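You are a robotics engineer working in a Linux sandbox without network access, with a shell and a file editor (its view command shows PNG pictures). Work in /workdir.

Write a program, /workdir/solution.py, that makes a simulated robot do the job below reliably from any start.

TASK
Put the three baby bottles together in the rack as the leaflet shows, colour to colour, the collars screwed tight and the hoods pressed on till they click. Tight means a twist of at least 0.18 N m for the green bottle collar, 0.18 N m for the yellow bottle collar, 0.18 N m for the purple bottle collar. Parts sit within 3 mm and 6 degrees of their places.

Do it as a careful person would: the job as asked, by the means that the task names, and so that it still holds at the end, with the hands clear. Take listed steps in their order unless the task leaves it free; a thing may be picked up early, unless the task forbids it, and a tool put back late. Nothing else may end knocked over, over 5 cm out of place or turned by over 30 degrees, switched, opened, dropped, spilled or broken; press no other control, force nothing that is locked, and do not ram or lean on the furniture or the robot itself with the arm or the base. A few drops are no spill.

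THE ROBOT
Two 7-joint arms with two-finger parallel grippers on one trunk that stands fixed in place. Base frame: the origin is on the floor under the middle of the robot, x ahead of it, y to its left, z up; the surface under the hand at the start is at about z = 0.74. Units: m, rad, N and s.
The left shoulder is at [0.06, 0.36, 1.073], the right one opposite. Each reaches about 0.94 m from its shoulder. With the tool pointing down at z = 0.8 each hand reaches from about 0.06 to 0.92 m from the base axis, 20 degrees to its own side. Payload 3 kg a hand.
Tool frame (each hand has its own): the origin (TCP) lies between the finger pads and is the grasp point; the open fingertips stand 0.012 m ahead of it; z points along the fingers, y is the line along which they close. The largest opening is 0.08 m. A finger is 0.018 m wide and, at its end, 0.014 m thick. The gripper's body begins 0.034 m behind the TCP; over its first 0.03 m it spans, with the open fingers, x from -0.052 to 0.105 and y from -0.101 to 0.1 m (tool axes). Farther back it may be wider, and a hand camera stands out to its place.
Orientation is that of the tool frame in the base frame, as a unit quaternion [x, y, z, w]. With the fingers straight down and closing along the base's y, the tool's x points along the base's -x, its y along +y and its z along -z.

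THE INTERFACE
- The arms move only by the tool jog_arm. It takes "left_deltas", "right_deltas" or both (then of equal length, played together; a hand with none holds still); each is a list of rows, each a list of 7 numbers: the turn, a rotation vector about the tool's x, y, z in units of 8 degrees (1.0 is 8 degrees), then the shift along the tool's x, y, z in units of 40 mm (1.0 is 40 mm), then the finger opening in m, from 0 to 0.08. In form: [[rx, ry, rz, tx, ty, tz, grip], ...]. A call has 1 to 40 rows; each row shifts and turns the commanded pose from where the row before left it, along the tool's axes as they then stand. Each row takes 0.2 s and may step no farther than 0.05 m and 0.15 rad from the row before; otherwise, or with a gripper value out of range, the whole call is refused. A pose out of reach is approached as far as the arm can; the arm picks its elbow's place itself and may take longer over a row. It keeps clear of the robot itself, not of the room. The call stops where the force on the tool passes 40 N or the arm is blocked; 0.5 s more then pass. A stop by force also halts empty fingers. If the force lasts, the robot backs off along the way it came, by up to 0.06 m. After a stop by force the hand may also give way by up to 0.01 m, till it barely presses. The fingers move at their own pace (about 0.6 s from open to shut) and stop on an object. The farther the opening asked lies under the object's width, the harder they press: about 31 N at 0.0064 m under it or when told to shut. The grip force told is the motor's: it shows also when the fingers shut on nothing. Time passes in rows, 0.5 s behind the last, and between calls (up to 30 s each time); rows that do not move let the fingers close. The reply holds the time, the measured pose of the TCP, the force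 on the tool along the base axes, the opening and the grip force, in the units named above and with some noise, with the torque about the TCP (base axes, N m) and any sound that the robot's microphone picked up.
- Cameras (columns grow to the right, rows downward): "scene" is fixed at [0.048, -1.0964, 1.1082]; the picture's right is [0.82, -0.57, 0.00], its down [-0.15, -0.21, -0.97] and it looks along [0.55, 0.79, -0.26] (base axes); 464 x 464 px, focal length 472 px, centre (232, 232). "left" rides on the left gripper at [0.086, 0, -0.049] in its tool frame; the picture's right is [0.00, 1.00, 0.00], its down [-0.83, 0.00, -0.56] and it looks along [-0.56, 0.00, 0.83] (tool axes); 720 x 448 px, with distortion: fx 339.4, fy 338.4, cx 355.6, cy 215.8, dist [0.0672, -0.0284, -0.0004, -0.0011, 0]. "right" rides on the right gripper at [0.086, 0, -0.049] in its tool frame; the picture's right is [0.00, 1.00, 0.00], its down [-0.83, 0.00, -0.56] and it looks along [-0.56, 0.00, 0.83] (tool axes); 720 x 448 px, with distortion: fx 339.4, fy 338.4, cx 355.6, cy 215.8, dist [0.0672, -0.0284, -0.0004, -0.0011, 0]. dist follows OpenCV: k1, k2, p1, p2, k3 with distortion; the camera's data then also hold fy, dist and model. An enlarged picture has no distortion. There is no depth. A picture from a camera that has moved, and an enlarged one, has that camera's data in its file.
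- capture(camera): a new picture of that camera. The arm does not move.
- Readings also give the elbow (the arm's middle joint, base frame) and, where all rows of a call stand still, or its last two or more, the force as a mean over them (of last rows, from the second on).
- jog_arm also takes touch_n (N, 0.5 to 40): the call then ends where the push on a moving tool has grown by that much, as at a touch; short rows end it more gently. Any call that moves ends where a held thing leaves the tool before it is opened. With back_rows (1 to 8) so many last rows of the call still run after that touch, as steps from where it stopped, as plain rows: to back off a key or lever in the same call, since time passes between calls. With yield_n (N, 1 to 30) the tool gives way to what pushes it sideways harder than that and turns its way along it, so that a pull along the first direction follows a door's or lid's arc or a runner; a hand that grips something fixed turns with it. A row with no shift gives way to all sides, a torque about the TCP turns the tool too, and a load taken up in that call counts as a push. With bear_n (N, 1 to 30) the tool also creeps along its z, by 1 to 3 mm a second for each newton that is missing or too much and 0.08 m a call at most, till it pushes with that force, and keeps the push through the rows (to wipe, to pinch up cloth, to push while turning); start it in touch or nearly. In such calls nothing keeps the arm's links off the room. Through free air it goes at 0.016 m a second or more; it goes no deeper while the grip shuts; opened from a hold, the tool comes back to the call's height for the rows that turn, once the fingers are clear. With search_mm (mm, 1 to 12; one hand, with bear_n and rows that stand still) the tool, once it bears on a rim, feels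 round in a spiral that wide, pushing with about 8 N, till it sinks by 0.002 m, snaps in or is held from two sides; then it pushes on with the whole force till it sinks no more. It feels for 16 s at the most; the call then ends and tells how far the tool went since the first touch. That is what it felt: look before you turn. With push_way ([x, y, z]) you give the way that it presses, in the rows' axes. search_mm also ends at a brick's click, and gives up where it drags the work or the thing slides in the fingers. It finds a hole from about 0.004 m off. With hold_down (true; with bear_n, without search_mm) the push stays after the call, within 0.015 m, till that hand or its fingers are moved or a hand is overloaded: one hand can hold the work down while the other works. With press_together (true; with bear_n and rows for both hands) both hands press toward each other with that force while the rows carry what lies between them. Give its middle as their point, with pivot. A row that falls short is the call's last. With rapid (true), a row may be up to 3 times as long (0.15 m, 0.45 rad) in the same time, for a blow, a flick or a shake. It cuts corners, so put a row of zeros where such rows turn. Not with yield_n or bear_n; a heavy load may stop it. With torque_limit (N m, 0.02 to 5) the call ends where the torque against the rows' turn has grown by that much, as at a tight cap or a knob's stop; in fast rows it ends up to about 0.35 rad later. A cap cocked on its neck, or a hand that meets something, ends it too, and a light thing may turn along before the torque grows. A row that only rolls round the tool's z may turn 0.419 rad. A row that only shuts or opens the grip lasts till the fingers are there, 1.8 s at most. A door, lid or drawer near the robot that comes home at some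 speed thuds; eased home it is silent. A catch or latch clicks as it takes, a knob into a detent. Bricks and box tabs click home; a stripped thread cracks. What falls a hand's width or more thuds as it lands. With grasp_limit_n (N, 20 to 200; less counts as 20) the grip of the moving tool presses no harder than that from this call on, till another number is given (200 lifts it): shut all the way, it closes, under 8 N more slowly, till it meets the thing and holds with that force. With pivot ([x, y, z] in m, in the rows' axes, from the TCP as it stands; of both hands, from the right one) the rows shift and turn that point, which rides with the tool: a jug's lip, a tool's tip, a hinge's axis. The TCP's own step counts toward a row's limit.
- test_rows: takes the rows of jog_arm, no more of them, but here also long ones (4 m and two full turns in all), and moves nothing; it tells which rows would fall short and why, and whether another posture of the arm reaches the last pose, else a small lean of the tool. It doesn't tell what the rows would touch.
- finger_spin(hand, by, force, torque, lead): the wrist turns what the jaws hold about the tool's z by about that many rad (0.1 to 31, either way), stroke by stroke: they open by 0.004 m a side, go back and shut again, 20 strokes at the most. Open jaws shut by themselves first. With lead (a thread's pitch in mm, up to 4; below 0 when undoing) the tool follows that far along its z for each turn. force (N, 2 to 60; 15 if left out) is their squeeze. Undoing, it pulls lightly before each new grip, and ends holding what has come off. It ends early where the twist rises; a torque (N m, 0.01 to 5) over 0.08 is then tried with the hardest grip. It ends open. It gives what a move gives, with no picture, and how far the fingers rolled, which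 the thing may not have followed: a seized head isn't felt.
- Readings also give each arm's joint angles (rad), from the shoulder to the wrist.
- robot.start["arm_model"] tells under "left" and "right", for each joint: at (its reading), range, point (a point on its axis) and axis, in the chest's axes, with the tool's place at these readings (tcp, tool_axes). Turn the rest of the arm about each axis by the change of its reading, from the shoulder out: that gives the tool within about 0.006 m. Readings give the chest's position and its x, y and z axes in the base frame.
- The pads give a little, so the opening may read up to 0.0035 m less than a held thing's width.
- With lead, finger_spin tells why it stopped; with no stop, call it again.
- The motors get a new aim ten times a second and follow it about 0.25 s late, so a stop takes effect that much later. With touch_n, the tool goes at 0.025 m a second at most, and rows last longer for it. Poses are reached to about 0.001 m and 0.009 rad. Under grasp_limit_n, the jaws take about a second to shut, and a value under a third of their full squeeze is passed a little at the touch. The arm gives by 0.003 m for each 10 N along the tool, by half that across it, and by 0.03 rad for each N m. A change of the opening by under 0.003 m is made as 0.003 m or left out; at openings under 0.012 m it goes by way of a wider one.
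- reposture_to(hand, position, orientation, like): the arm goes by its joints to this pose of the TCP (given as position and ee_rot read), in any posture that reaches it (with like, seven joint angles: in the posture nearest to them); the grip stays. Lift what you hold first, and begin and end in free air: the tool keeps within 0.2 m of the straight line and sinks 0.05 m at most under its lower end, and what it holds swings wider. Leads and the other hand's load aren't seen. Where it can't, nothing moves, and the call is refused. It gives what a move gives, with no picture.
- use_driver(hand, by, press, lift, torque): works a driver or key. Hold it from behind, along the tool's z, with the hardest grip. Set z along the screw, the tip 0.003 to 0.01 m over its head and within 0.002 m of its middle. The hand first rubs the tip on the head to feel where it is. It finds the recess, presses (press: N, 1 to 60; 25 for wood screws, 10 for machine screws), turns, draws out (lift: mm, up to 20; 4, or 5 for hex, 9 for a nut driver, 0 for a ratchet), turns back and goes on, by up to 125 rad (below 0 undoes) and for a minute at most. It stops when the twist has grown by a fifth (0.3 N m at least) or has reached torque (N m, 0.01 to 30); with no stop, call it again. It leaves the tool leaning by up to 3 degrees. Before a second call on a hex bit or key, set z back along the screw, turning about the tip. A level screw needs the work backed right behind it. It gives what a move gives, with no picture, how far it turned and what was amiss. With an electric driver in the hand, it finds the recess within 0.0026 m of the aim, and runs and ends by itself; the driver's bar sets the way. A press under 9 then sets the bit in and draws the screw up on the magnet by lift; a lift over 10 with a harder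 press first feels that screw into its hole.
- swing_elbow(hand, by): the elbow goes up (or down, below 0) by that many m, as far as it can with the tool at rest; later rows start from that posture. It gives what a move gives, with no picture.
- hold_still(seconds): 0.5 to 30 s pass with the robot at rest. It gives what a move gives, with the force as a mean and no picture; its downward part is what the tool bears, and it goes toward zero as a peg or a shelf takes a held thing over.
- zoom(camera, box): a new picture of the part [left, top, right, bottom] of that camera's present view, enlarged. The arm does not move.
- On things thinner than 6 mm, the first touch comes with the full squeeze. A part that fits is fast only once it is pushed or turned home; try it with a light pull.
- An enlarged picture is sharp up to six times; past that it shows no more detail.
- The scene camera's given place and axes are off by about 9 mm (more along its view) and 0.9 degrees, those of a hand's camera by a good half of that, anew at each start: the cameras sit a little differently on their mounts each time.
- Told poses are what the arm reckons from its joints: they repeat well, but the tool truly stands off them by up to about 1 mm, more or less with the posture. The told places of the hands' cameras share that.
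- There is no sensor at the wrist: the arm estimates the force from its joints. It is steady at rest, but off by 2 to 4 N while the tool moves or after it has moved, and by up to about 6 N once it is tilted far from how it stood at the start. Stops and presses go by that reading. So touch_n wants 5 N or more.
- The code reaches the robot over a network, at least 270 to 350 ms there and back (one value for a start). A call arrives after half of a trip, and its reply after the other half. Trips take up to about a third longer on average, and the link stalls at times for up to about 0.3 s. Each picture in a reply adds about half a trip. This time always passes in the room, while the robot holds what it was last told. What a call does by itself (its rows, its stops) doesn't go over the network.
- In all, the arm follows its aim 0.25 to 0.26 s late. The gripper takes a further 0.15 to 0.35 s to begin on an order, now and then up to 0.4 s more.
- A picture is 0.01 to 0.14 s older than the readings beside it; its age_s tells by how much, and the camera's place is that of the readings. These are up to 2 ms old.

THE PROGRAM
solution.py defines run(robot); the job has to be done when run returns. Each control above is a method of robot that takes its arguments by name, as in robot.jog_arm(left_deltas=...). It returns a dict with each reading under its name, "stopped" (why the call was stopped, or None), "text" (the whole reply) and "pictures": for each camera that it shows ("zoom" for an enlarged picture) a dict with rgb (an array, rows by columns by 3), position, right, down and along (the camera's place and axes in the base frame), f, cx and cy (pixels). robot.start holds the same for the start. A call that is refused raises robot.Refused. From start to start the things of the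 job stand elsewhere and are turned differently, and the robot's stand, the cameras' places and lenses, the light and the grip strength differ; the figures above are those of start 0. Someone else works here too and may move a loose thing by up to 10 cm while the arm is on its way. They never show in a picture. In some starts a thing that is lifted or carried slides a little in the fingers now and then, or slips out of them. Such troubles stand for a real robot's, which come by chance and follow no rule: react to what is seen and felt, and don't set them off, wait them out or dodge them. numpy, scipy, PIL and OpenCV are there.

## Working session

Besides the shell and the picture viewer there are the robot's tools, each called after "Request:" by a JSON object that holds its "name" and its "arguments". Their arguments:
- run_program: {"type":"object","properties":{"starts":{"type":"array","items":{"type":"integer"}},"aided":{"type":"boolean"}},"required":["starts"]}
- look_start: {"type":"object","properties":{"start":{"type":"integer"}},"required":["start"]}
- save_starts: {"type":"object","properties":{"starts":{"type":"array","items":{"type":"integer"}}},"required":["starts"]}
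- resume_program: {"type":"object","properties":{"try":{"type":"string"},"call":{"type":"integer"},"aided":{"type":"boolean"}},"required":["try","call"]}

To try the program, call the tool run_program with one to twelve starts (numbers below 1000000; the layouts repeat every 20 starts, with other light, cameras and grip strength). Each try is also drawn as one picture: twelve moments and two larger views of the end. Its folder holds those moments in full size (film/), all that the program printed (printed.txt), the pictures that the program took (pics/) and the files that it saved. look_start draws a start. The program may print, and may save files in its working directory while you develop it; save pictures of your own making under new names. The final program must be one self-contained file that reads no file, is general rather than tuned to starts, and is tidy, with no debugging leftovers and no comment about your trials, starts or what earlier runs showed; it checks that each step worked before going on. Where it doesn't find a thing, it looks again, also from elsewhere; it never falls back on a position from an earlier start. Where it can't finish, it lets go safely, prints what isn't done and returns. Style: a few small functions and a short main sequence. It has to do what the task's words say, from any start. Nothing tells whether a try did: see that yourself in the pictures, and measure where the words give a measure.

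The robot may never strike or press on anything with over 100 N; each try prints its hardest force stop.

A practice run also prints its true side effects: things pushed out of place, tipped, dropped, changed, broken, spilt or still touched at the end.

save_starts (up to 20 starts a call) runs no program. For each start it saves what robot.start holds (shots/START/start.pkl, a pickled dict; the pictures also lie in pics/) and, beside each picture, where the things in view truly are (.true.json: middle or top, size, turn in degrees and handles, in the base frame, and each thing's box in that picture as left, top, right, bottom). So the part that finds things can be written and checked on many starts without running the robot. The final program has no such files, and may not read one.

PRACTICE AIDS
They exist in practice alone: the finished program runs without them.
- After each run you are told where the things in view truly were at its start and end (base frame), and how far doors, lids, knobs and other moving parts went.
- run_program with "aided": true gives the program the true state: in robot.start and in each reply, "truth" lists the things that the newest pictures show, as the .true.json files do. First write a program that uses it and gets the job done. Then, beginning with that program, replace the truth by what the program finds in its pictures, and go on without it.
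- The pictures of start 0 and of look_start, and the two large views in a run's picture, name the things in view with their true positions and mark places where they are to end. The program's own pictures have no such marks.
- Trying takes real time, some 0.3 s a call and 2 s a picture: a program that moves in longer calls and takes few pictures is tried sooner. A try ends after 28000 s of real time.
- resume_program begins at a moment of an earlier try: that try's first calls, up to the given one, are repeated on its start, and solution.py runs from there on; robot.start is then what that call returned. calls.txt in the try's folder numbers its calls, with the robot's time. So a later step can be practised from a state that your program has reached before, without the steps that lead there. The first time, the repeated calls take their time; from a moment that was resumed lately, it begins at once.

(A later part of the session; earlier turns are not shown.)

```bash
cd /workdir; ls; wc -l src/*.py
```

```text
__pycache__
dev
mk.sh
pics
runs
shots
solution.py
src
start0
tools
view
   49 src/10_head.py
   81 src/20_shapes.py
  165 src/30_views.py
  139 src/40_find.py
  138 src/50_arm.py
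  114 src/60_plan.py
  157 src/70_job.py
  328 src/80_steps.py
  101 src/90_main.py
 1272 total
```

```bash
cd /workdir; cat src/10_head.py src/20_shapes.py src/30_views.py
```

```text
"""Assemble three baby bottles in their rack, in the order of the leaflet.

The hand cameras find every part by its colour and outline. The hand nearer to
the rack does all the fitting; the other one passes over what is out of its reach.
Lengths are in m and angles in rad, except in the drawings, which are in mm.
"""
from dataclasses import dataclass, field
from functools import cache
from itertools import permutations, product

import cv2
import numpy as np
from scipy.ndimage import gaussian_filter1d
from scipy.spatial.transform import Rotation

MM, DEG = 0.001, np.pi / 180
TABLE = 0.74
COLOURS = ("green", "yellow", "purple")


# ---------------------------------------------------------------- geometry

def shift(x=0.0, y=0.0, z=0.0):
    pose = np.eye(4)
    pose[:3, 3] = x, y, z
    return pose


def turn(x=0.0, y=0.0, z=0.0):
    pose = np.eye(4)
    pose[:3, :3] = Rotation.from_rotvec([x, y, z]).as_matrix()
    return pose


def moved(pose, points):
    return np.asarray(points) @ pose[:3, :3].T + pose[:3, 3]


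def heading(vector):
    return np.arctan2(vector[1], vector[0])


def wrapped(angle, period=2 * np.pi):
    return (angle + period / 2) % period - period / 2


def ramp(value, zero, one):
    return np.clip((value - zero) / (one - zero), 0, 1)


# ---------------------------------------------------------------- drawings (mm)
# A shape is a list of (paint, convex pieces); paint None is the thing's own colour.
# A piece of four corners is a patch, seen only from the side where they run anticlockwise.

def round_piece(*circles, sides=32, y=0.0):
    """Convex body of revolution through (radius, height) circles."""
    angles = np.linspace(0, 2 * np.pi, sides, endpoint=False)
    return np.array([[r * np.cos(a), y + r * np.sin(a), z] for r, z in circles for a in angles]) * MM


def box(xs, ys, zs):
    return np.array(list(product(xs, ys, zs))) * MM


def sectors(corners, count):
    """Pieces that sweep the (radius, height) corners once round the axis."""
    step = 2 * np.pi / count
    return [np.array([[r * np.cos(a), r * np.sin(a), z]
                      for a, order in ((k * step, -1), (k * step + step, 1)) for r, z in corners[::order]]) * MM
            for k in range(count)]


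def handle_ring():
    legs = [[(25, 44), (25, 50), (40, 44), (42, 50)], [(37, 46), (42, 50), (46.5, 22), (52.5, 22)],
            [(46.5, 22), (52.5, 22), (44, 0), (50, 0)]]
    return sectors([(19, 44), (26, 44), (26, 50), (19, 50)], 24) + [
        np.array([[side * x, y, z] for x, z in leg for y in (-10, 10)]) * MM for leg in legs for side in (-1, 1)]


HOLES = (-125, 0, 125)
SHAPES = {
    "bottle": [(None, sectors([(28.1, 66.2), (28.1, 82)], 32)),
               ("clear", [round_piece((25, 0), (28, 3), (28, 86), (22, 98)), round_piece((18, 98), (18, 118))])],
    "ring": [(None, handle_ring())],
    "straw": [(None, [round_piece((3.5, 0), (3.5, 60)), round_piece((3.5, 59.5), (15.2, 73.5), (15.2, 85.5)),
                      round_piece((18.3, 85.5), (18.3, 87.5)), round_piece((6, 87.5), (6, 99))])],
    "teat": [(None, [round_piece((18.3, 0), (18.3, 2)), round_piece((14.4, 2), (14.4, 12), (5.6, 23)),
                     round_piece((5, 23), (6, 33), (4.5, 36.5), (1, 38))])],
    "collar": [(None, [round_piece((24, 0), (24, 12)), round_piece((21.5, 12), (21.5, 19), (20.5, 20))])],
    "hood": [(None, [round_piece((23.7, 0), (22.9, 35.3), (11.9, 48))])],
    "rack": [("wood", [box((-53.5, 42.5), (-180, 180), (0, 30))]),
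             ("hole", [round_piece((28.8, 30), y=y) for y in HOLES])],
    "stand": [("white", [box((-28, 28), (-80, 80), (0, 40))])],
    "leaflet": [("print", [np.vstack([box((x, x + 3), (-210, 210), (x * 1.73,)) for x in (foot, foot + 15)])
                           for foot in range(0, 150, 15)])],
}
MIDDLE = {"bottle": 59, "ring": 25, "straw": 49.5, "teat": 19, "collar": 10, "hood": 24}
# Ways to rest on the table, as turns about the part's x and y in degrees.
RESTS = {"bottle": [(0, 0), (0, 90)], "ring": [(0, 0), (0, 180), (70, 0)], "straw": [(0, 80), (0, 50)],
         "teat": [(0, 0), (0, 112)], "collar": [(0, 0), (0, 180), (0, 90)], "hood": [(0, 0), (0, 92)]}


def finger_pieces(opening):
    """The two fingers in the tool frame."""
    section = [(0, 12), (0, -6), (14, 12), (27, -21), (27, -34), (11, -34)]
    return [np.array([[x, side * (opening / 2 / MM + y), z] for y, z in section for x in (-10, 10)]) * MM
            for side in (-1, 1)]


@dataclass(eq=False)
class Thing:
    kind: str
    colour: str = None
    pose: np.ndarray = field(default_factory=shift)

    def __str__(self):
        return f"{self.colour} {self.kind}"

    def corners(self):
        return moved(self.pose, np.vstack([piece for _, pieces in SHAPES[self.kind] for piece in pieces]))

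    def middle(self):
        return moved(self.pose, [0, 0, MIDDLE.get(self.kind, 0) * MM])

    def top(self):
        return self.corners()[:, 2].max()

    def upright(self):
        return self.pose[2, 2] > np.cos(10 * DEG)


# ---------------------------------------------------------------- pictures

def paint_maps(rgb):
    """For each paint, how surely each pixel shows it (0 to 1)."""
    level = np.log(rgb + 8)
    red, blue = level[..., 0] - level[..., 1], level[..., 2] - level[..., 1]
    brown = (red > 0.08) & (red < 0.4) & (blue > -0.3) & (blue < -0.08)
    table = np.median(rgb[brown] if brown.mean() > 0.01 else rgb.reshape(-1, 3), axis=0) + 1
    warmth = (rgb[..., 1] - rgb[..., 2] - table[1] + table[2]) / table[1]
    maps = {"green": ramp(red, -0.03, -0.3) * ramp(blue, 0.05, -0.08),
            "yellow": ramp(blue, -0.45, -0.7) * ramp(red, -0.2, -0.05),
            "purple": ramp(blue, 0.1, 0.3) * ramp(red, -0.08, 0.04),
            "blue": ramp(red, -0.05, -0.3) * ramp(blue, -0.06, 0.04),
            "wood": ramp(warmth, 0.02, 0.22),
            "clear": ramp(blue - red - np.log((table[2] + 8) / (table[0] + 8)), 0.04, 0.26)}
    maps["beige"] = maps["wood"] * (1 - maps["yellow"]) * ramp(red, -0.05, 0.03)
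    maps["white"] = ramp(blue - red, -0.25, -0.1) * ramp(rgb[..., 2] / table[2], 1.1, 1.6)
    maps["print"] = np.maximum.reduce([maps[name] for name in ("white", "wood", "green", "purple")])
    maps["hole"] = 1 - maps["wood"]
    return {name: image.astype(np.float32) for name, image in maps.items()}


class View:
    """One undistorted picture of a hand camera. `eye.pose` is how that camera sits on its mount."""

    def __init__(self, picture, eye, tool, opening):
        self.eye, self.f, self.centre = eye, picture["f"], np.array([picture["cx"], picture["cy"]]) - 0.5
        lens = np.array([[self.f, 0, self.centre[0]], [0, self.f, self.centre[1]], [0, 0, 1]])
        real = lens.copy()
        real[1, 1] = picture.get("fy", self.f)
        rgb = cv2.GaussianBlur(np.asarray(picture["rgb"], np.float32), (0, 0), 0.7)
        self.shape = rgb.shape[:2]
        grid = cv2.initUndistortRectifyMap(real, np.array(picture.get("dist", np.zeros(5)), float), None, lens,
                                           self.shape[::-1], cv2.CV_32FC1)
        rgb = cv2.remap(rgb, *grid, cv2.INTER_LINEAR, borderMode=cv2.BORDER_REPLICATE)
        self.paint, self.tones = paint_maps(rgb), rgb @ np.float32([[1, 0, 0.05], [-1, -1, 0.05], [0, 1, 0.05]])
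        self.told = shift(*picture["position"])
        axes = np.column_stack([picture[name] for name in ("right", "down", "along")])
        self.told[:3, :3] = Rotation.from_matrix(axes).as_matrix()
        inside = cv2.remap(np.ones(self.shape, np.float32), *grid, cv2.INTER_LINEAR) > 0.99
        fingers = self.silhouette(finger_pieces(opening), tool)[0]
        self.open = (inside & (cv2.dilate(fingers, np.ones((eye.blur, eye.blur))) == 0)).astype(np.float32)

    def camera(self):
        return self.told @ self.eye.pose

    def project(self, points):
        """Pixels and depths of points of the base frame."""
        camera = self.camera()
        local = (points - camera[:3, 3]) @ camera[:3, :3]
        depth = local[..., 2]
        return self.centre + self.f * local[..., :2] / np.maximum(depth, 0.02)[..., None], depth

    def point_at(self, pixel, height):
        """Where the ray through a pixel comes down to a height."""
        camera = self.camera()
        ray = camera[:3, :3] @ [*((pixel - self.centre) / self.f), 1]
        return camera[:3, 3] + ray * (height - camera[2, 3]) / min(ray[2], -0.05)

    @staticmethod
    def sample(image, pixels):
        pixels = pixels.astype(np.float32)
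        return cv2.remap(image, pixels[..., 0], pixels[..., 1], cv2.INTER_LINEAR)

    def silhouette(self, pieces, pose):
        """Mask of some pieces, and the corners (base frame) round the outline of each."""
        points = moved(pose, np.vstack(pieces))
        pixels, depth = self.project(points)
        mask, loops, end = np.zeros(self.shape, np.uint8), [], 0
        for piece in pieces:
            start, end = end, end + len(piece)
            flat = pixels[start:end].astype(np.float32)
            if depth[start:end].min() < 0.02 or (len(piece) == 4 and cv2.contourArea(flat, oriented=True) > 0):
                continue
            hull = cv2.convexHull(flat, returnPoints=False)[:, 0]
            cv2.fillConvexPoly(mask, np.round(flat[hull] * 16).astype(np.int32), 1, shift=4)
            loops.append(points[start + hull])
        return mask, loops

    def cover(self, thing, groups=slice(None)):
        return self.silhouette([p for _, pieces in SHAPES[thing.kind][groups] for p in pieces], thing.pose)[0]

    def outline(self, pieces, pose):
        """Points about 3 pixels apart along the outline, with their pixels and outward normals."""
        mask, loops = self.silhouette(pieces, pose)
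        if not mask.any():
            return np.zeros((0, 3)), np.zeros((0, 2)), np.zeros((0, 2))
        first, second = np.vstack(loops), np.vstack([np.roll(loop, -1, axis=0) for loop in loops])
        along = self.project(second)[0] - self.project(first)[0]
        length = np.linalg.norm(along, axis=1) + 1e-6
        ends = np.cumsum(length)
        marks = np.arange(1e-3, ends[-1], 3.0)
        edge = np.searchsorted(ends, marks)
        points = second[edge] + (first - second)[edge] * ((ends[edge] - marks) / length[edge])[:, None]
        pixels, normals = self.project(points)[0], along[edge, ::-1] * [1, -1] / length[edge, None]
        outer = self.sample(mask.astype(np.float32), (pixels + 2 * normals)[None])[0] < 0.4
        return points[outer], pixels[outer], normals[outer]

    def edges(self, thing, reach, faint=True):
        """For the outline points in sight: point, normal, pixels out to the nearest edge and its strength.

        Also the share of the outline that is in sight. `faint` takes in the outline of clear plastic."""
        steps, found, total = np.arange(-reach - 3, reach + 3.01, 0.25), [np.zeros((0, 7))], 1
        for paint, pieces in (group for group in SHAPES[thing.kind] if faint or group[0] != "clear"):
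            points, pixels, normals = self.outline(pieces, thing.pose)
            total += len(points)
            if len(points):
                lines = pixels[:, None] + steps[:, None] * normals[:, None]
                profile = self.sample(self.paint[paint or thing.colour], lines)
                drop = -gaussian_filter1d(profile, 4, order=1, mode="nearest")[:, 12:-12] * 11
                best = np.argmax(drop * (1 - 0.3 * (steps[12:-12] / reach) ** 2), axis=1)
                strength = ramp(drop[np.arange(len(best)), best], 0.08, 0.45)
                contrast = np.linalg.norm(gaussian_filter1d(self.sample(self.tones, lines), 3, 1, 1), axis=2)[:, 12:-12]
                best = np.argmax(contrast * (abs(np.arange(drop.shape[1]) - best[:, None]) <= 7), axis=1)
                clear = self.sample(self.open, lines[:, 8:-8:4]).min(axis=1) > 0.99
                found.append(np.column_stack([points, normals, steps[12 + best], strength])[clear])
        found = np.vstack(found)
        return found[:, :3], found[:, 3:5], found[:, 5], found[:, 6], len(found) / total

    def support(self, thing):
        """Share of the outline in sight that lies on an edge, and the share that is in sight."""
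        _, _, offset, strength, seen = self.edges(thing, 3)
        return (np.mean(strength * ramp(abs(offset), 2.5, 1.25)) if seen else 0.0), seen


@dataclass(eq=False)
class Eye:
    pose: np.ndarray = field(default_factory=shift)
    blur: int = 41  # pixels by which the fingers may show off their drawing


def fit(views, unknowns, reaches=(8, 5, 3, 2)):
    """Move things and camera mounts until the outlines lie on the edges of the pictures.

    unknowns maps each to (frame, spread): it may shift along and turn about the axes
    of that frame by about the six spreads. The frame of a mount is the camera's own."""
    slot = {item: slice(6 * k, 6 * k + 6) for k, item in enumerate(unknowns)}
    spread = np.concatenate([spread for _, spread in unknowns.values()])
    begin, change = {item: item.pose for item in unknowns}, np.zeros(len(spread))

    def leverage(frame, points, pull):
        return np.hstack([pull @ frame[:3, :3], np.cross(points - frame[:3, 3], pull) @ frame[:3, :3]])

    for reach in np.repeat(reaches, 2):
        normal, right = np.eye(len(spread)), -change.copy()
        for view, thing in product(views, [item for item in unknowns if isinstance(item, Thing)]):
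            points, normals, offset, strength, seen = view.edges(thing, reach, faint=False)
            camera, (pixels, depth) = view.camera(), view.project(points)
            slope = np.column_stack([normals * view.f, -np.sum(normals * (pixels - view.centre), axis=1)])
            pull = slope / depth[:, None] @ camera[:3, :3].T
            rows = np.zeros((len(points), len(spread)))
            rows[:, slot[thing]] = leverage(unknowns[thing][0], points, pull)
            if view.eye in slot:
                rows[:, slot[view.eye]] = -leverage(camera, points, pull)
            rows *= spread
            weighted = rows.T * (0.25 * ramp(seen, 0.15, 0.3) * strength / (1 + (2 * offset / reach) ** 2))
            normal += weighted @ rows
            right += weighted @ offset
        change += np.linalg.solve(normal, right)
        for item, (frame, _) in unknowns.items():
            step = (change * spread)[slot[item]]
            step = shift(*step[:3]) @ turn(*step[3:])
            item.pose = begin[item] @ step if frame is None else frame @ step @ np.linalg.inv(frame) @ begin[item]
```

```bash
cd /workdir; cat src/40_find.py src/50_arm.py src/60_plan.py
```

```text
# ---------------------------------------------------------------- finding things

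MOUNT_SPREAD = np.array([5 * MM, 5 * MM, 8 * MM] + [0.6 * DEG] * 3)
WORK_AREA = (0.2, -0.95), (1.05, 0.95)
# The plan by which each fixture is found: its height, front, back (None if hidden) and half length in mm.
FIXTURES = {"rack": (30, -53.5, 42.5, 180), "leaflet": (0, 0, None, 210), "stand": (40, -28, 28, 80)}
PARTS = [(kind, colour) for kind in ("bottle", "ring", "collar", "hood") for colour in COLOURS]
PARTS += [("straw", "blue"), ("teat", "beige")] * 3


def on_table(thing, doubt=0.01):
    """The freedom of a thing that rests on the table, for fit()."""
    lean = thing.kind == "straw" or (thing.kind == "ring" and abs(thing.pose[2, 2]) < 0.9)
    spins = thing.kind not in MIDDLE or thing.kind == "ring" or abs(thing.pose[2, 2]) < 0.9
    frame = shift(*thing.middle()) @ turn(z=heading(thing.pose[:3, 2]))
    return frame, np.array([doubt, doubt, lean * 2 * MM, 0, lean * 4 * DEG, spins * 20 * DEG])


def find_fixture(kind, views, known):
    """Match a fixture to the plan that the pictures give at its height. All stand near the first one."""
    height, front, back, half = FIXTURES[kind]
    cell = 4
    xs, ys = (np.arange(low, high + 0.1, cell * MM) for low, high in zip(*WORK_AREA))
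    grid = np.stack(np.meshgrid(xs, ys, TABLE + height * MM, indexing="ij"), axis=-1)[:, :, 0]
    count, total = np.zeros((2, *grid.shape[:2]), np.float32)
    for view in views:
        pixels, sight = view.project(grid)[0], view.open.copy()
        for thing in known:
            sight[view.cover(thing) > 0] = 0
        count += view.sample(sight, pixels)
        total += view.sample(sight * view.paint[SHAPES[kind][0][0]], pixels)
    near = np.linalg.norm(grid - known[0].middle(), axis=-1) < 0.5 if known else 1
    plan, matches, (x, y) = total / (count + 0.3), [], np.mgrid[-65:66, -65:66] * cell
    for yaw in np.arange(-90, 90, 3) * DEG:
        across, along = x * np.cos(yaw) + y * np.sin(yaw), y * np.cos(yaw) - x * np.sin(yaw)
        beyond = np.maximum.reduce([front - across, across - (back or np.inf), abs(along) - half])
        band = (abs(beyond) < 25) & (across < (back or 25) + 25)
        inner, outer = band & (beyond < 0), band & (beyond > 0)
        match = near * cv2.filter2D(plan, -1, inner / inner.sum() - outer / outer.sum())
        best = np.unravel_index(match.argmax(), match.shape)
        matches.append((match[best], *grid[best][:2], yaw))
    score, x, y, yaw = max(matches)
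    thing = Thing(kind, None, shift(x, y, TABLE) @ turn(z=yaw))
    fit(views, {thing: on_table(thing)}, (12, 8, 5))
    return thing, score


def blobs(view, paint, known):
    """Masks of the patches of one paint that no known thing accounts for. `known` may grow meanwhile."""
    mask = cv2.morphologyEx((view.paint[paint] * view.open > 0.5).astype(np.uint8), cv2.MORPH_OPEN, np.ones((3, 3)))
    tried = np.zeros_like(mask)
    while True:
        free = mask & ~tried
        for thing in known:
            if thing.colour == paint or paint == "beige" or thing.kind == "leaflet":
                free &= ~cv2.dilate(view.cover(thing), np.ones((7, 7)))
        count, labels, stats, centres = cv2.connectedComponentsWithStats(free)
        for k in np.argsort(-stats[1:, cv2.CC_STAT_AREA]) + 1:
            place = view.point_at(centres[k], TABLE + 0.02)
            area = stats[k, cv2.CC_STAT_AREA] * (view.project(place)[1] / view.f / MM) ** 2
            if 250 < area < 9000 and np.all(place[:2] > WORK_AREA[0]) and np.all(place[:2] < WORK_AREA[1]):
                blob, before = (labels == k).astype(np.uint8), len(known)
                yield blob
                if len(known) > before:
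                    break
                tried |= blob
        else:
            return


def centroid(mask):
    moments = cv2.moments(mask, True)
    return np.array([moments["m10"], moments["m01"]]) / max(moments["m00"], 1)


def guess(kind, colour, rest, view, blob):
    """The part in one way of resting, placed and turned to cover a blob best; and how well it does."""
    thing = Thing(kind, colour, turn(rest[0] * DEG, rest[1] * DEG))
    thing.pose = shift(*-thing.middle()[:2], TABLE - thing.corners()[:, 2].min()) @ thing.pose
    resting, aim, height, trials = thing.pose, centroid(blob), thing.middle()[2], []
    symmetric = rest in ((0, 0), (0, 180))
    place, sight = view.point_at(aim, height), view.open.astype(np.uint8)
    for yaw in np.arange(0, 180 if symmetric else 360, 15) * DEG if kind == "ring" or not symmetric else (0, 0):
        for again in (True, False):
            thing.pose = shift(*place[:2]) @ turn(z=yaw) @ resting
            mask = view.cover(thing, slice(1)) & sight
            if again and mask.any():
                place = place + view.point_at(aim, height) - view.point_at(centroid(mask), height)
        trials.append((cv2.countNonZero(mask & blob) / cv2.countNonZero(mask | blob), thing.pose))
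    overlap, thing.pose = max(trials, key=lambda trial: trial[0])
    return thing, overlap


def agreement(thing, views):
    """How well the best three pictures bear out a thing's outline."""
    scores = sorted((score * min(1, seen / 0.7) for score, seen in (view.support(thing) for view in views)
                     if seen > 0.4), reverse=True)
    return np.mean(scores[:3]) if scores else 0.0


def absent(thing, views):
    """Whether the pictures show the place of a thing without its colour."""
    shares = []
    for view in views:
        mask = view.cover(thing, slice(1)) * view.open
        if mask.sum() > 60:
            shares.append(np.sum(mask * view.paint[thing.colour]) / mask.sum())
    return bool(shares) and max(shares) < 0.25


def identify(colour, blob, view, views, any_rest):
    """The part that explains a blob best, and its agreement with the pictures."""
    rated = [(0.0, None)]
    for kind in sorted({kind for kind, paint in PARTS if paint == colour}):
        for rest in RESTS[kind][:None if any_rest else 1]:
            thing, overlap = guess(kind, colour, rest, view, blob)
            if overlap > 0.35:
                fit([view], {thing: on_table(thing)}, (6, 3))
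                fit(views, {thing: on_table(thing)}, (5, 2))
                rated.append((agreement(thing, views), thing))
    if DEBUG and len(rated)>1: print(colour, rated[1][1].middle().round(3), [(t.kind, float(round(t.pose[2,2],1)), float(round(s, 2))) for s, t in rated[1:]])
    return max(rated, key=lambda pair: pair[0])


def find_parts(wanted, views, known, sure, any_rest):
    """Look for the wanted (kind, colour) parts among what the known things don't account for."""
    wanted, things = list(wanted), list(known)
    for view, colour in product(views, sorted({colour for _, colour in wanted})):
        for blob in blobs(view, colour, things):
            if all(paint != colour for _, paint in wanted):
                break
            score, thing = identify(colour, blob, view, views, any_rest)
            if score > sure and (thing.kind, colour) in wanted and all(
                    np.linalg.norm(thing.middle() - other.middle()) > 0.015 for other in things):
                things.append(thing)
                wanted.remove((thing.kind, colour))
    return things[len(known):]
DEBUG=0

# ---------------------------------------------------------------- the arms
# A stance is (x, y, z, yaw, tilt) of a tool whose jaws close level. At yaw 0 and tilt 0 the fingers
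# point down with the camera on the robot's side; tilt swings them away from the camera.

UP = np.array([0, 0, 1.0, 0, 0])
HIGH = TABLE + 0.38  # above everything on the table
WIDE_OPEN = 0.08


class Trouble(Exception):
    """A step didn't work as it should."""


def tool_pose(stance):
    return shift(*stance[:3]) @ turn(z=stance[3]) @ turn(y=np.pi - stance[4])


def stance_of(tool, near_yaw):
    yaw = heading(tool[:3, 1]) - np.pi / 2
    return np.array([*tool[:3, 3], near_yaw + wrapped(yaw - near_yaw), np.arctan2(-tool[2, 0], -tool[2, 2])])


class Arm:
    def __init__(self, robot, name):
        self.robot, self.name, self.side = robot, name, 1 if name == "left" else -1
        model = robot.start["arm_model"][name]
        self.shoulder, self.roll_range = np.add(robot.start["chest position"], model["point"][0]), model["range"][6]
        self.home = np.array([0.36, self.side * 0.58, HIGH, 0, 0])
        self.reply, self.opening, self.eye = robot.start, WIDE_OPEN, Eye()
        self.load = self.grip = None  # the thing held, and its pose in the tool frame
        self.first_sight = None  # that pose when the jaws shut: as it was, and as the camera made it look
        self.clicked = False

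    def read(self, what):
        return np.array(self.reply[f"{self.name}_{what}"])

    def holds(self):
        return self.read("gripper_width") > 0.003 and self.read("gripper_force") > 1.5

    def tool(self):
        return shift(*self.read("position")) @ turn(*Rotation.from_quat(self.read("ee_rot")).as_rotvec())

    def stance(self):
        tool = self.tool()
        return stance_of(tool, heading(tool[:3, 3] - self.shoulder) + self.side * self.read("joint angles")[6])

    def yaw_range(self, position):
        """Between which yaws the wrist can roll with the tool at a position."""
        rolls = np.sort(self.side * np.array(self.roll_range)) + [0.2, -0.2]
        return heading(position[:3] - self.shoulder) + rolls

    def slack(self, stance):
        """How far the arm is from the ends of its reach at a stance; below 0 if it is beyond them."""
        tool = tool_pose(stance)
        flange = moved(tool, [0, 0, -0.207])
        along = (flange - self.shoulder) @ tool[:3, 2]
        wrist = np.hypot(along, np.sqrt(np.sum((flange - self.shoulder) ** 2) - along ** 2) - 0.088)
        low, high = self.yaw_range(flange)
        return min(0.715 - wrist, wrist - 0.2) if low < stance[3] < high else -1

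    def rows(self, stances, step, spin):
        tool, last, rows = self.tool(), self.stance(), []
        for goal in stances:
            change = goal - last
            count = int(np.ceil(max(np.linalg.norm(change[:3]) / step, np.hypot(*change[3:]) / spin, 1)))
            for share in np.arange(1, count + 1) / count:
                after = tool_pose(last + share * change)
                row = np.linalg.inv(tool) @ after
                rows.append([*Rotation.from_matrix(row[:3, :3]).as_rotvec() / (8 * DEG), *row[:3, 3] / 0.04])
                tool = after
            last = goal
        return rows

    def deltas(self, rows):
        return {f"{self.name}_deltas": [[*map(float, row), float(self.opening)] for row in rows]}

    def reaches(self, *stances):
        return "fall short" not in self.robot.test_rows(**self.deltas(self.rows(stances, 0.2, 0.6)))["text"]

    def jog(self, rows, **options):
        """Play rows; tells whether they ran to their end."""
        for first in range(0, len(rows), 40):
            self.reply = self.robot.jog_arm(**self.deltas(rows[first:first + 40]), **options)
            self.clicked |= "snap" in self.reply["text"]
            if self.load:
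                self.load.pose = self.tool() @ self.grip
                if not self.holds():
                    raise Trouble(f"the {self.load} left the fingers")
            if self.reply["stopped"]:
                return False
        return True

    def move(self, *stances):
        """Go through stances in free air."""
        for _ in range(3):
            if not self.jog(self.rows(stances, 0.045, 0.14)):
                raise Trouble(f"the {self.name} arm was stopped: {self.reply['stopped']}")
            error = self.stance() - stances[-1]
            if np.linalg.norm(error[:3]) < 3 * MM and np.hypot(*error[3:]) < 0.8 * DEG:
                return
            stances = stances[-1:]
        raise Trouble(f"the {self.name} arm fell short")

    def nudge(self, vector, step=0.02, **options):
        """Shift the tool by a vector of the base frame."""
        count = int(np.ceil(max(np.linalg.norm(vector) / step, 1)))
        return self.jog([[0, 0, 0, *np.dot(vector, self.tool()[:3, :3]) / count / 0.04]] * count, **options)

    def roll(self, angle, step=0.4, **options):
        """Turn the tool about its own axis, clockwise as seen from above."""
        count = int(np.ceil(max(abs(angle) / step, 1)))
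        return self.jog([[0, 0, angle / count / (8 * DEG), 0, 0, 0]] * count, **options)

    def wait(self, rows=1, **options):
        return self.jog([[0] * 6] * rows, **options)

    def ease_off(self):
        """Rise until the tool no longer pushes down."""
        for _ in range(5):
            push = self.read("ft_force")[2]
            if push > 4:
                self.nudge([0, 0, push / 2800])

    def shut(self, opening=0.0, squeeze=200):
        """Close the jaws; tells how wide they stay, in mm."""
        self.opening = opening
        self.wait(grasp_limit_n=squeeze)
        return float(self.read("gripper_width")) / MM

    def open(self, opening):
        self.load, self.opening = None, opening
        self.wait()

    def look(self):
        picture = self.robot.capture(camera=self.name)["pictures"][self.name]
        return View(picture, self.eye, self.tool(), float(self.read("gripper_width")))


# ---------------------------------------------------------------- planning

@dataclass
class Handling:
    """In mm and N: where the pads take a part and how it goes on, by heights above the bottle's foot."""
    pads: float           # height of the pads' middle on the part
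    widths: tuple         # between which the jaws stop on it
    opening: float        # of the jaws as they come and go
    lead: float           # height on the part of the rim that has to find its way
    entry: float          # the part's foot when that rim arrives
    seat: float           # the part's foot when it is in place
    soft: float = 0       # the unsqueezed width of a part that gives
    closing: float = 0    # the opening asked to hold it
    squeeze: float = 200


HANDLING = {"bottle": Handling(109, (32, 39), 60, 0, 22, 0),
            "ring": Handling(47, (48, 53), 72, 44, 74, 54),
            "straw": Handling(89.5, (4, 13), 48, 73, 50, 32.5),
            "teat": Handling(13, (20, 30), 52, 0, 131, 120, soft=28.8, closing=22),
            "collar": Handling(14, (40, 49), 66, 0, 122, 111),
            "hood": Handling(22, (40, 49), 66, 0, 124, 116, soft=46.5, squeeze=20)}
ORDER = list(HANDLING)
HOVER = 0.06
MARGINS = np.array([3, 6, 10, 16, 25]) * MM


@cache
def hand_points(opening):
    """Points on the faces of the hand that look along the fingers."""
    half = opening / 2 / MM
    faces = [(-9, 9, half + 14, 12), (-10, 10, half + 19, -2), (-11, 11, half + 27, -16), (-19, 19, 101, -34),
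             (-52, -30, 17, -45), (75, 110, 13, -49), (30, 75, 6, -68), (-45, 45, 100, -108), (-80, 80, 80, -170)]
    return np.vstack([box(np.linspace(x0, x1, int((x1 - x0) / cell) + 2), np.linspace(-y, y, int(2 * y / cell) + 2), (z,))
                      for x0, x1, y, z in faces for cell in [6 if z > -60 else 20]])


class Relief:
    """Height map of some things on the table, widened by each of the MARGINS."""
    CELL, CORNER, SIZE = 2.5 * MM, np.array([-0.05, -1.2]), (560, 960)

    def __init__(self, things):
        self.top = np.zeros(self.SIZE, np.float32)
        pieces = [moved(thing.pose, piece) for thing in things for _, group in SHAPES[thing.kind] for piece in group]
        for piece in sorted(pieces, key=lambda piece: piece[:, 2].max()):
            outline = cv2.convexHull(np.column_stack(self.cells(piece)[::-1]))
            cv2.fillConvexPoly(self.top, outline, float(piece[:, 2].max()))
        sizes = 2 * np.round(MARGINS / self.CELL).astype(int) + 1
        self.widened = [np.maximum(TABLE + 2 * MM, min(margin, 8 * MM) +
                                   cv2.dilate(self.top, cv2.getStructuringElement(cv2.MORPH_ELLIPSE, (size, size))))
                        for margin, size in zip(MARGINS, sizes)]

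    def cells(self, points):
        cells = np.round((points[:, :2] - self.CORNER) / self.CELL)
        return tuple(np.clip(cells, 0, np.subtract(self.SIZE, 1)).astype(np.int32).T)

    def depth(self, points, level=-1):
        """How deep points dip into the widened relief; below 0 if they are clear of it."""
        return np.max(self.widened[level][self.cells(points)] - points[:, 2])

    def clearance(self, stance, opening):
        """The widest margin that the hand keeps at a stance, and on its way straight down to it."""
        points = moved(tool_pose(stance), hand_points(opening))
        return max([0] + [margin for level, margin in enumerate(MARGINS) if self.depth(points, level) < 0])


def lean(grip):
    """The tilt of the tool at which a held part stands upright."""
    return np.arctan2(-grip[0, 2], -grip[2, 2])


def stance_with(point, place, yaw, tilt):
    """The stance that brings a point of the tool frame to a place."""
    return np.array([*(place - moved(tool_pose([0, 0, 0, yaw, tilt]), point)), yaw, tilt])


def grasps(thing):
    """Ways to take a part: the stance, its cost, and whether the part can go onto the bottle in that grip."""
    standing, pads = abs(thing.pose[2, 2]) > 0.9, HANDLING[thing.kind].pads * MM
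    if not standing:
        yaws = [(heading(thing.pose[:3, 2]) + half, 0) for half in (0, np.pi)]
    elif thing.kind == "ring":
        yaws = [(heading(thing.pose[:3, 0]) + half + skew * DEG, abs(skew) / 30)
                for half in (0, np.pi) for skew in (-30, -15, 0, 15, 30)]
    else:
        yaws = [(yaw, 0) for yaw in np.arange(0, 360, 15) * DEG]
    for (yaw, cost), tilt in product(yaws, np.array([0, -15, 15, -25, 25, -35, 35, -45]) * DEG):
        slant = lean(np.linalg.inv(tool_pose([0, 0, 0, yaw, tilt])) @ thing.pose)
        if thing.kind == "straw":
            if abs(slant) < 85 * DEG:
                knob = pads + 12 * MM * np.cos(slant) + 9 * MM * abs(np.sin(slant))
                yield (stance_with([0, 0, 0], moved(thing.pose, [0, 0, knob]), yaw, tilt),
                       abs(slant - 40 * DEG), abs(slant) < 58 * DEG)
            if abs(abs(slant) - 90 * DEG) < 50 * DEG:
                yield stance_with([0, 0, 9 * MM], moved(thing.pose, [0, 0, 44 * MM]), yaw, tilt), 1 + abs(tilt), False
        else:
            ready = (thing.upright() and tilt == 0) if standing else abs(slant) < 58 * DEG
            yield stance_with([0, 0, 3 * MM], moved(thing.pose, [0, 0, pads]), yaw, tilt), cost + 2 * abs(tilt), ready


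def ranked(arm, options, relief, opening):
    """Of (stance, cost) options, those that an arm reaches clear of the relief, the best first."""
    found = []
    for (stance, cost), turns in product(options, (-1, 0, 1)):
        stance = np.array([*stance[:3], wrapped(stance[3]) + 2 * np.pi * turns, stance[4]])
        slack = min(arm.slack(stance), arm.slack(stance + UP * HOVER))
        clearance = relief.clearance(stance, opening) if slack > 0 else 0
        if clearance:
            bearing = heading(moved(tool_pose(stance), [0, 0, -0.207]) - arm.shoulder)
            strain = 0.15 * abs(stance[3] - bearing) + 2 * max(0, -arm.side * bearing - 0.7) + 30 * max(0, 0.025 - slack)
            found.append((cost + strain + 8 * MM / clearance, stance))
    return sorted(found, key=lambda option: option[0])
```

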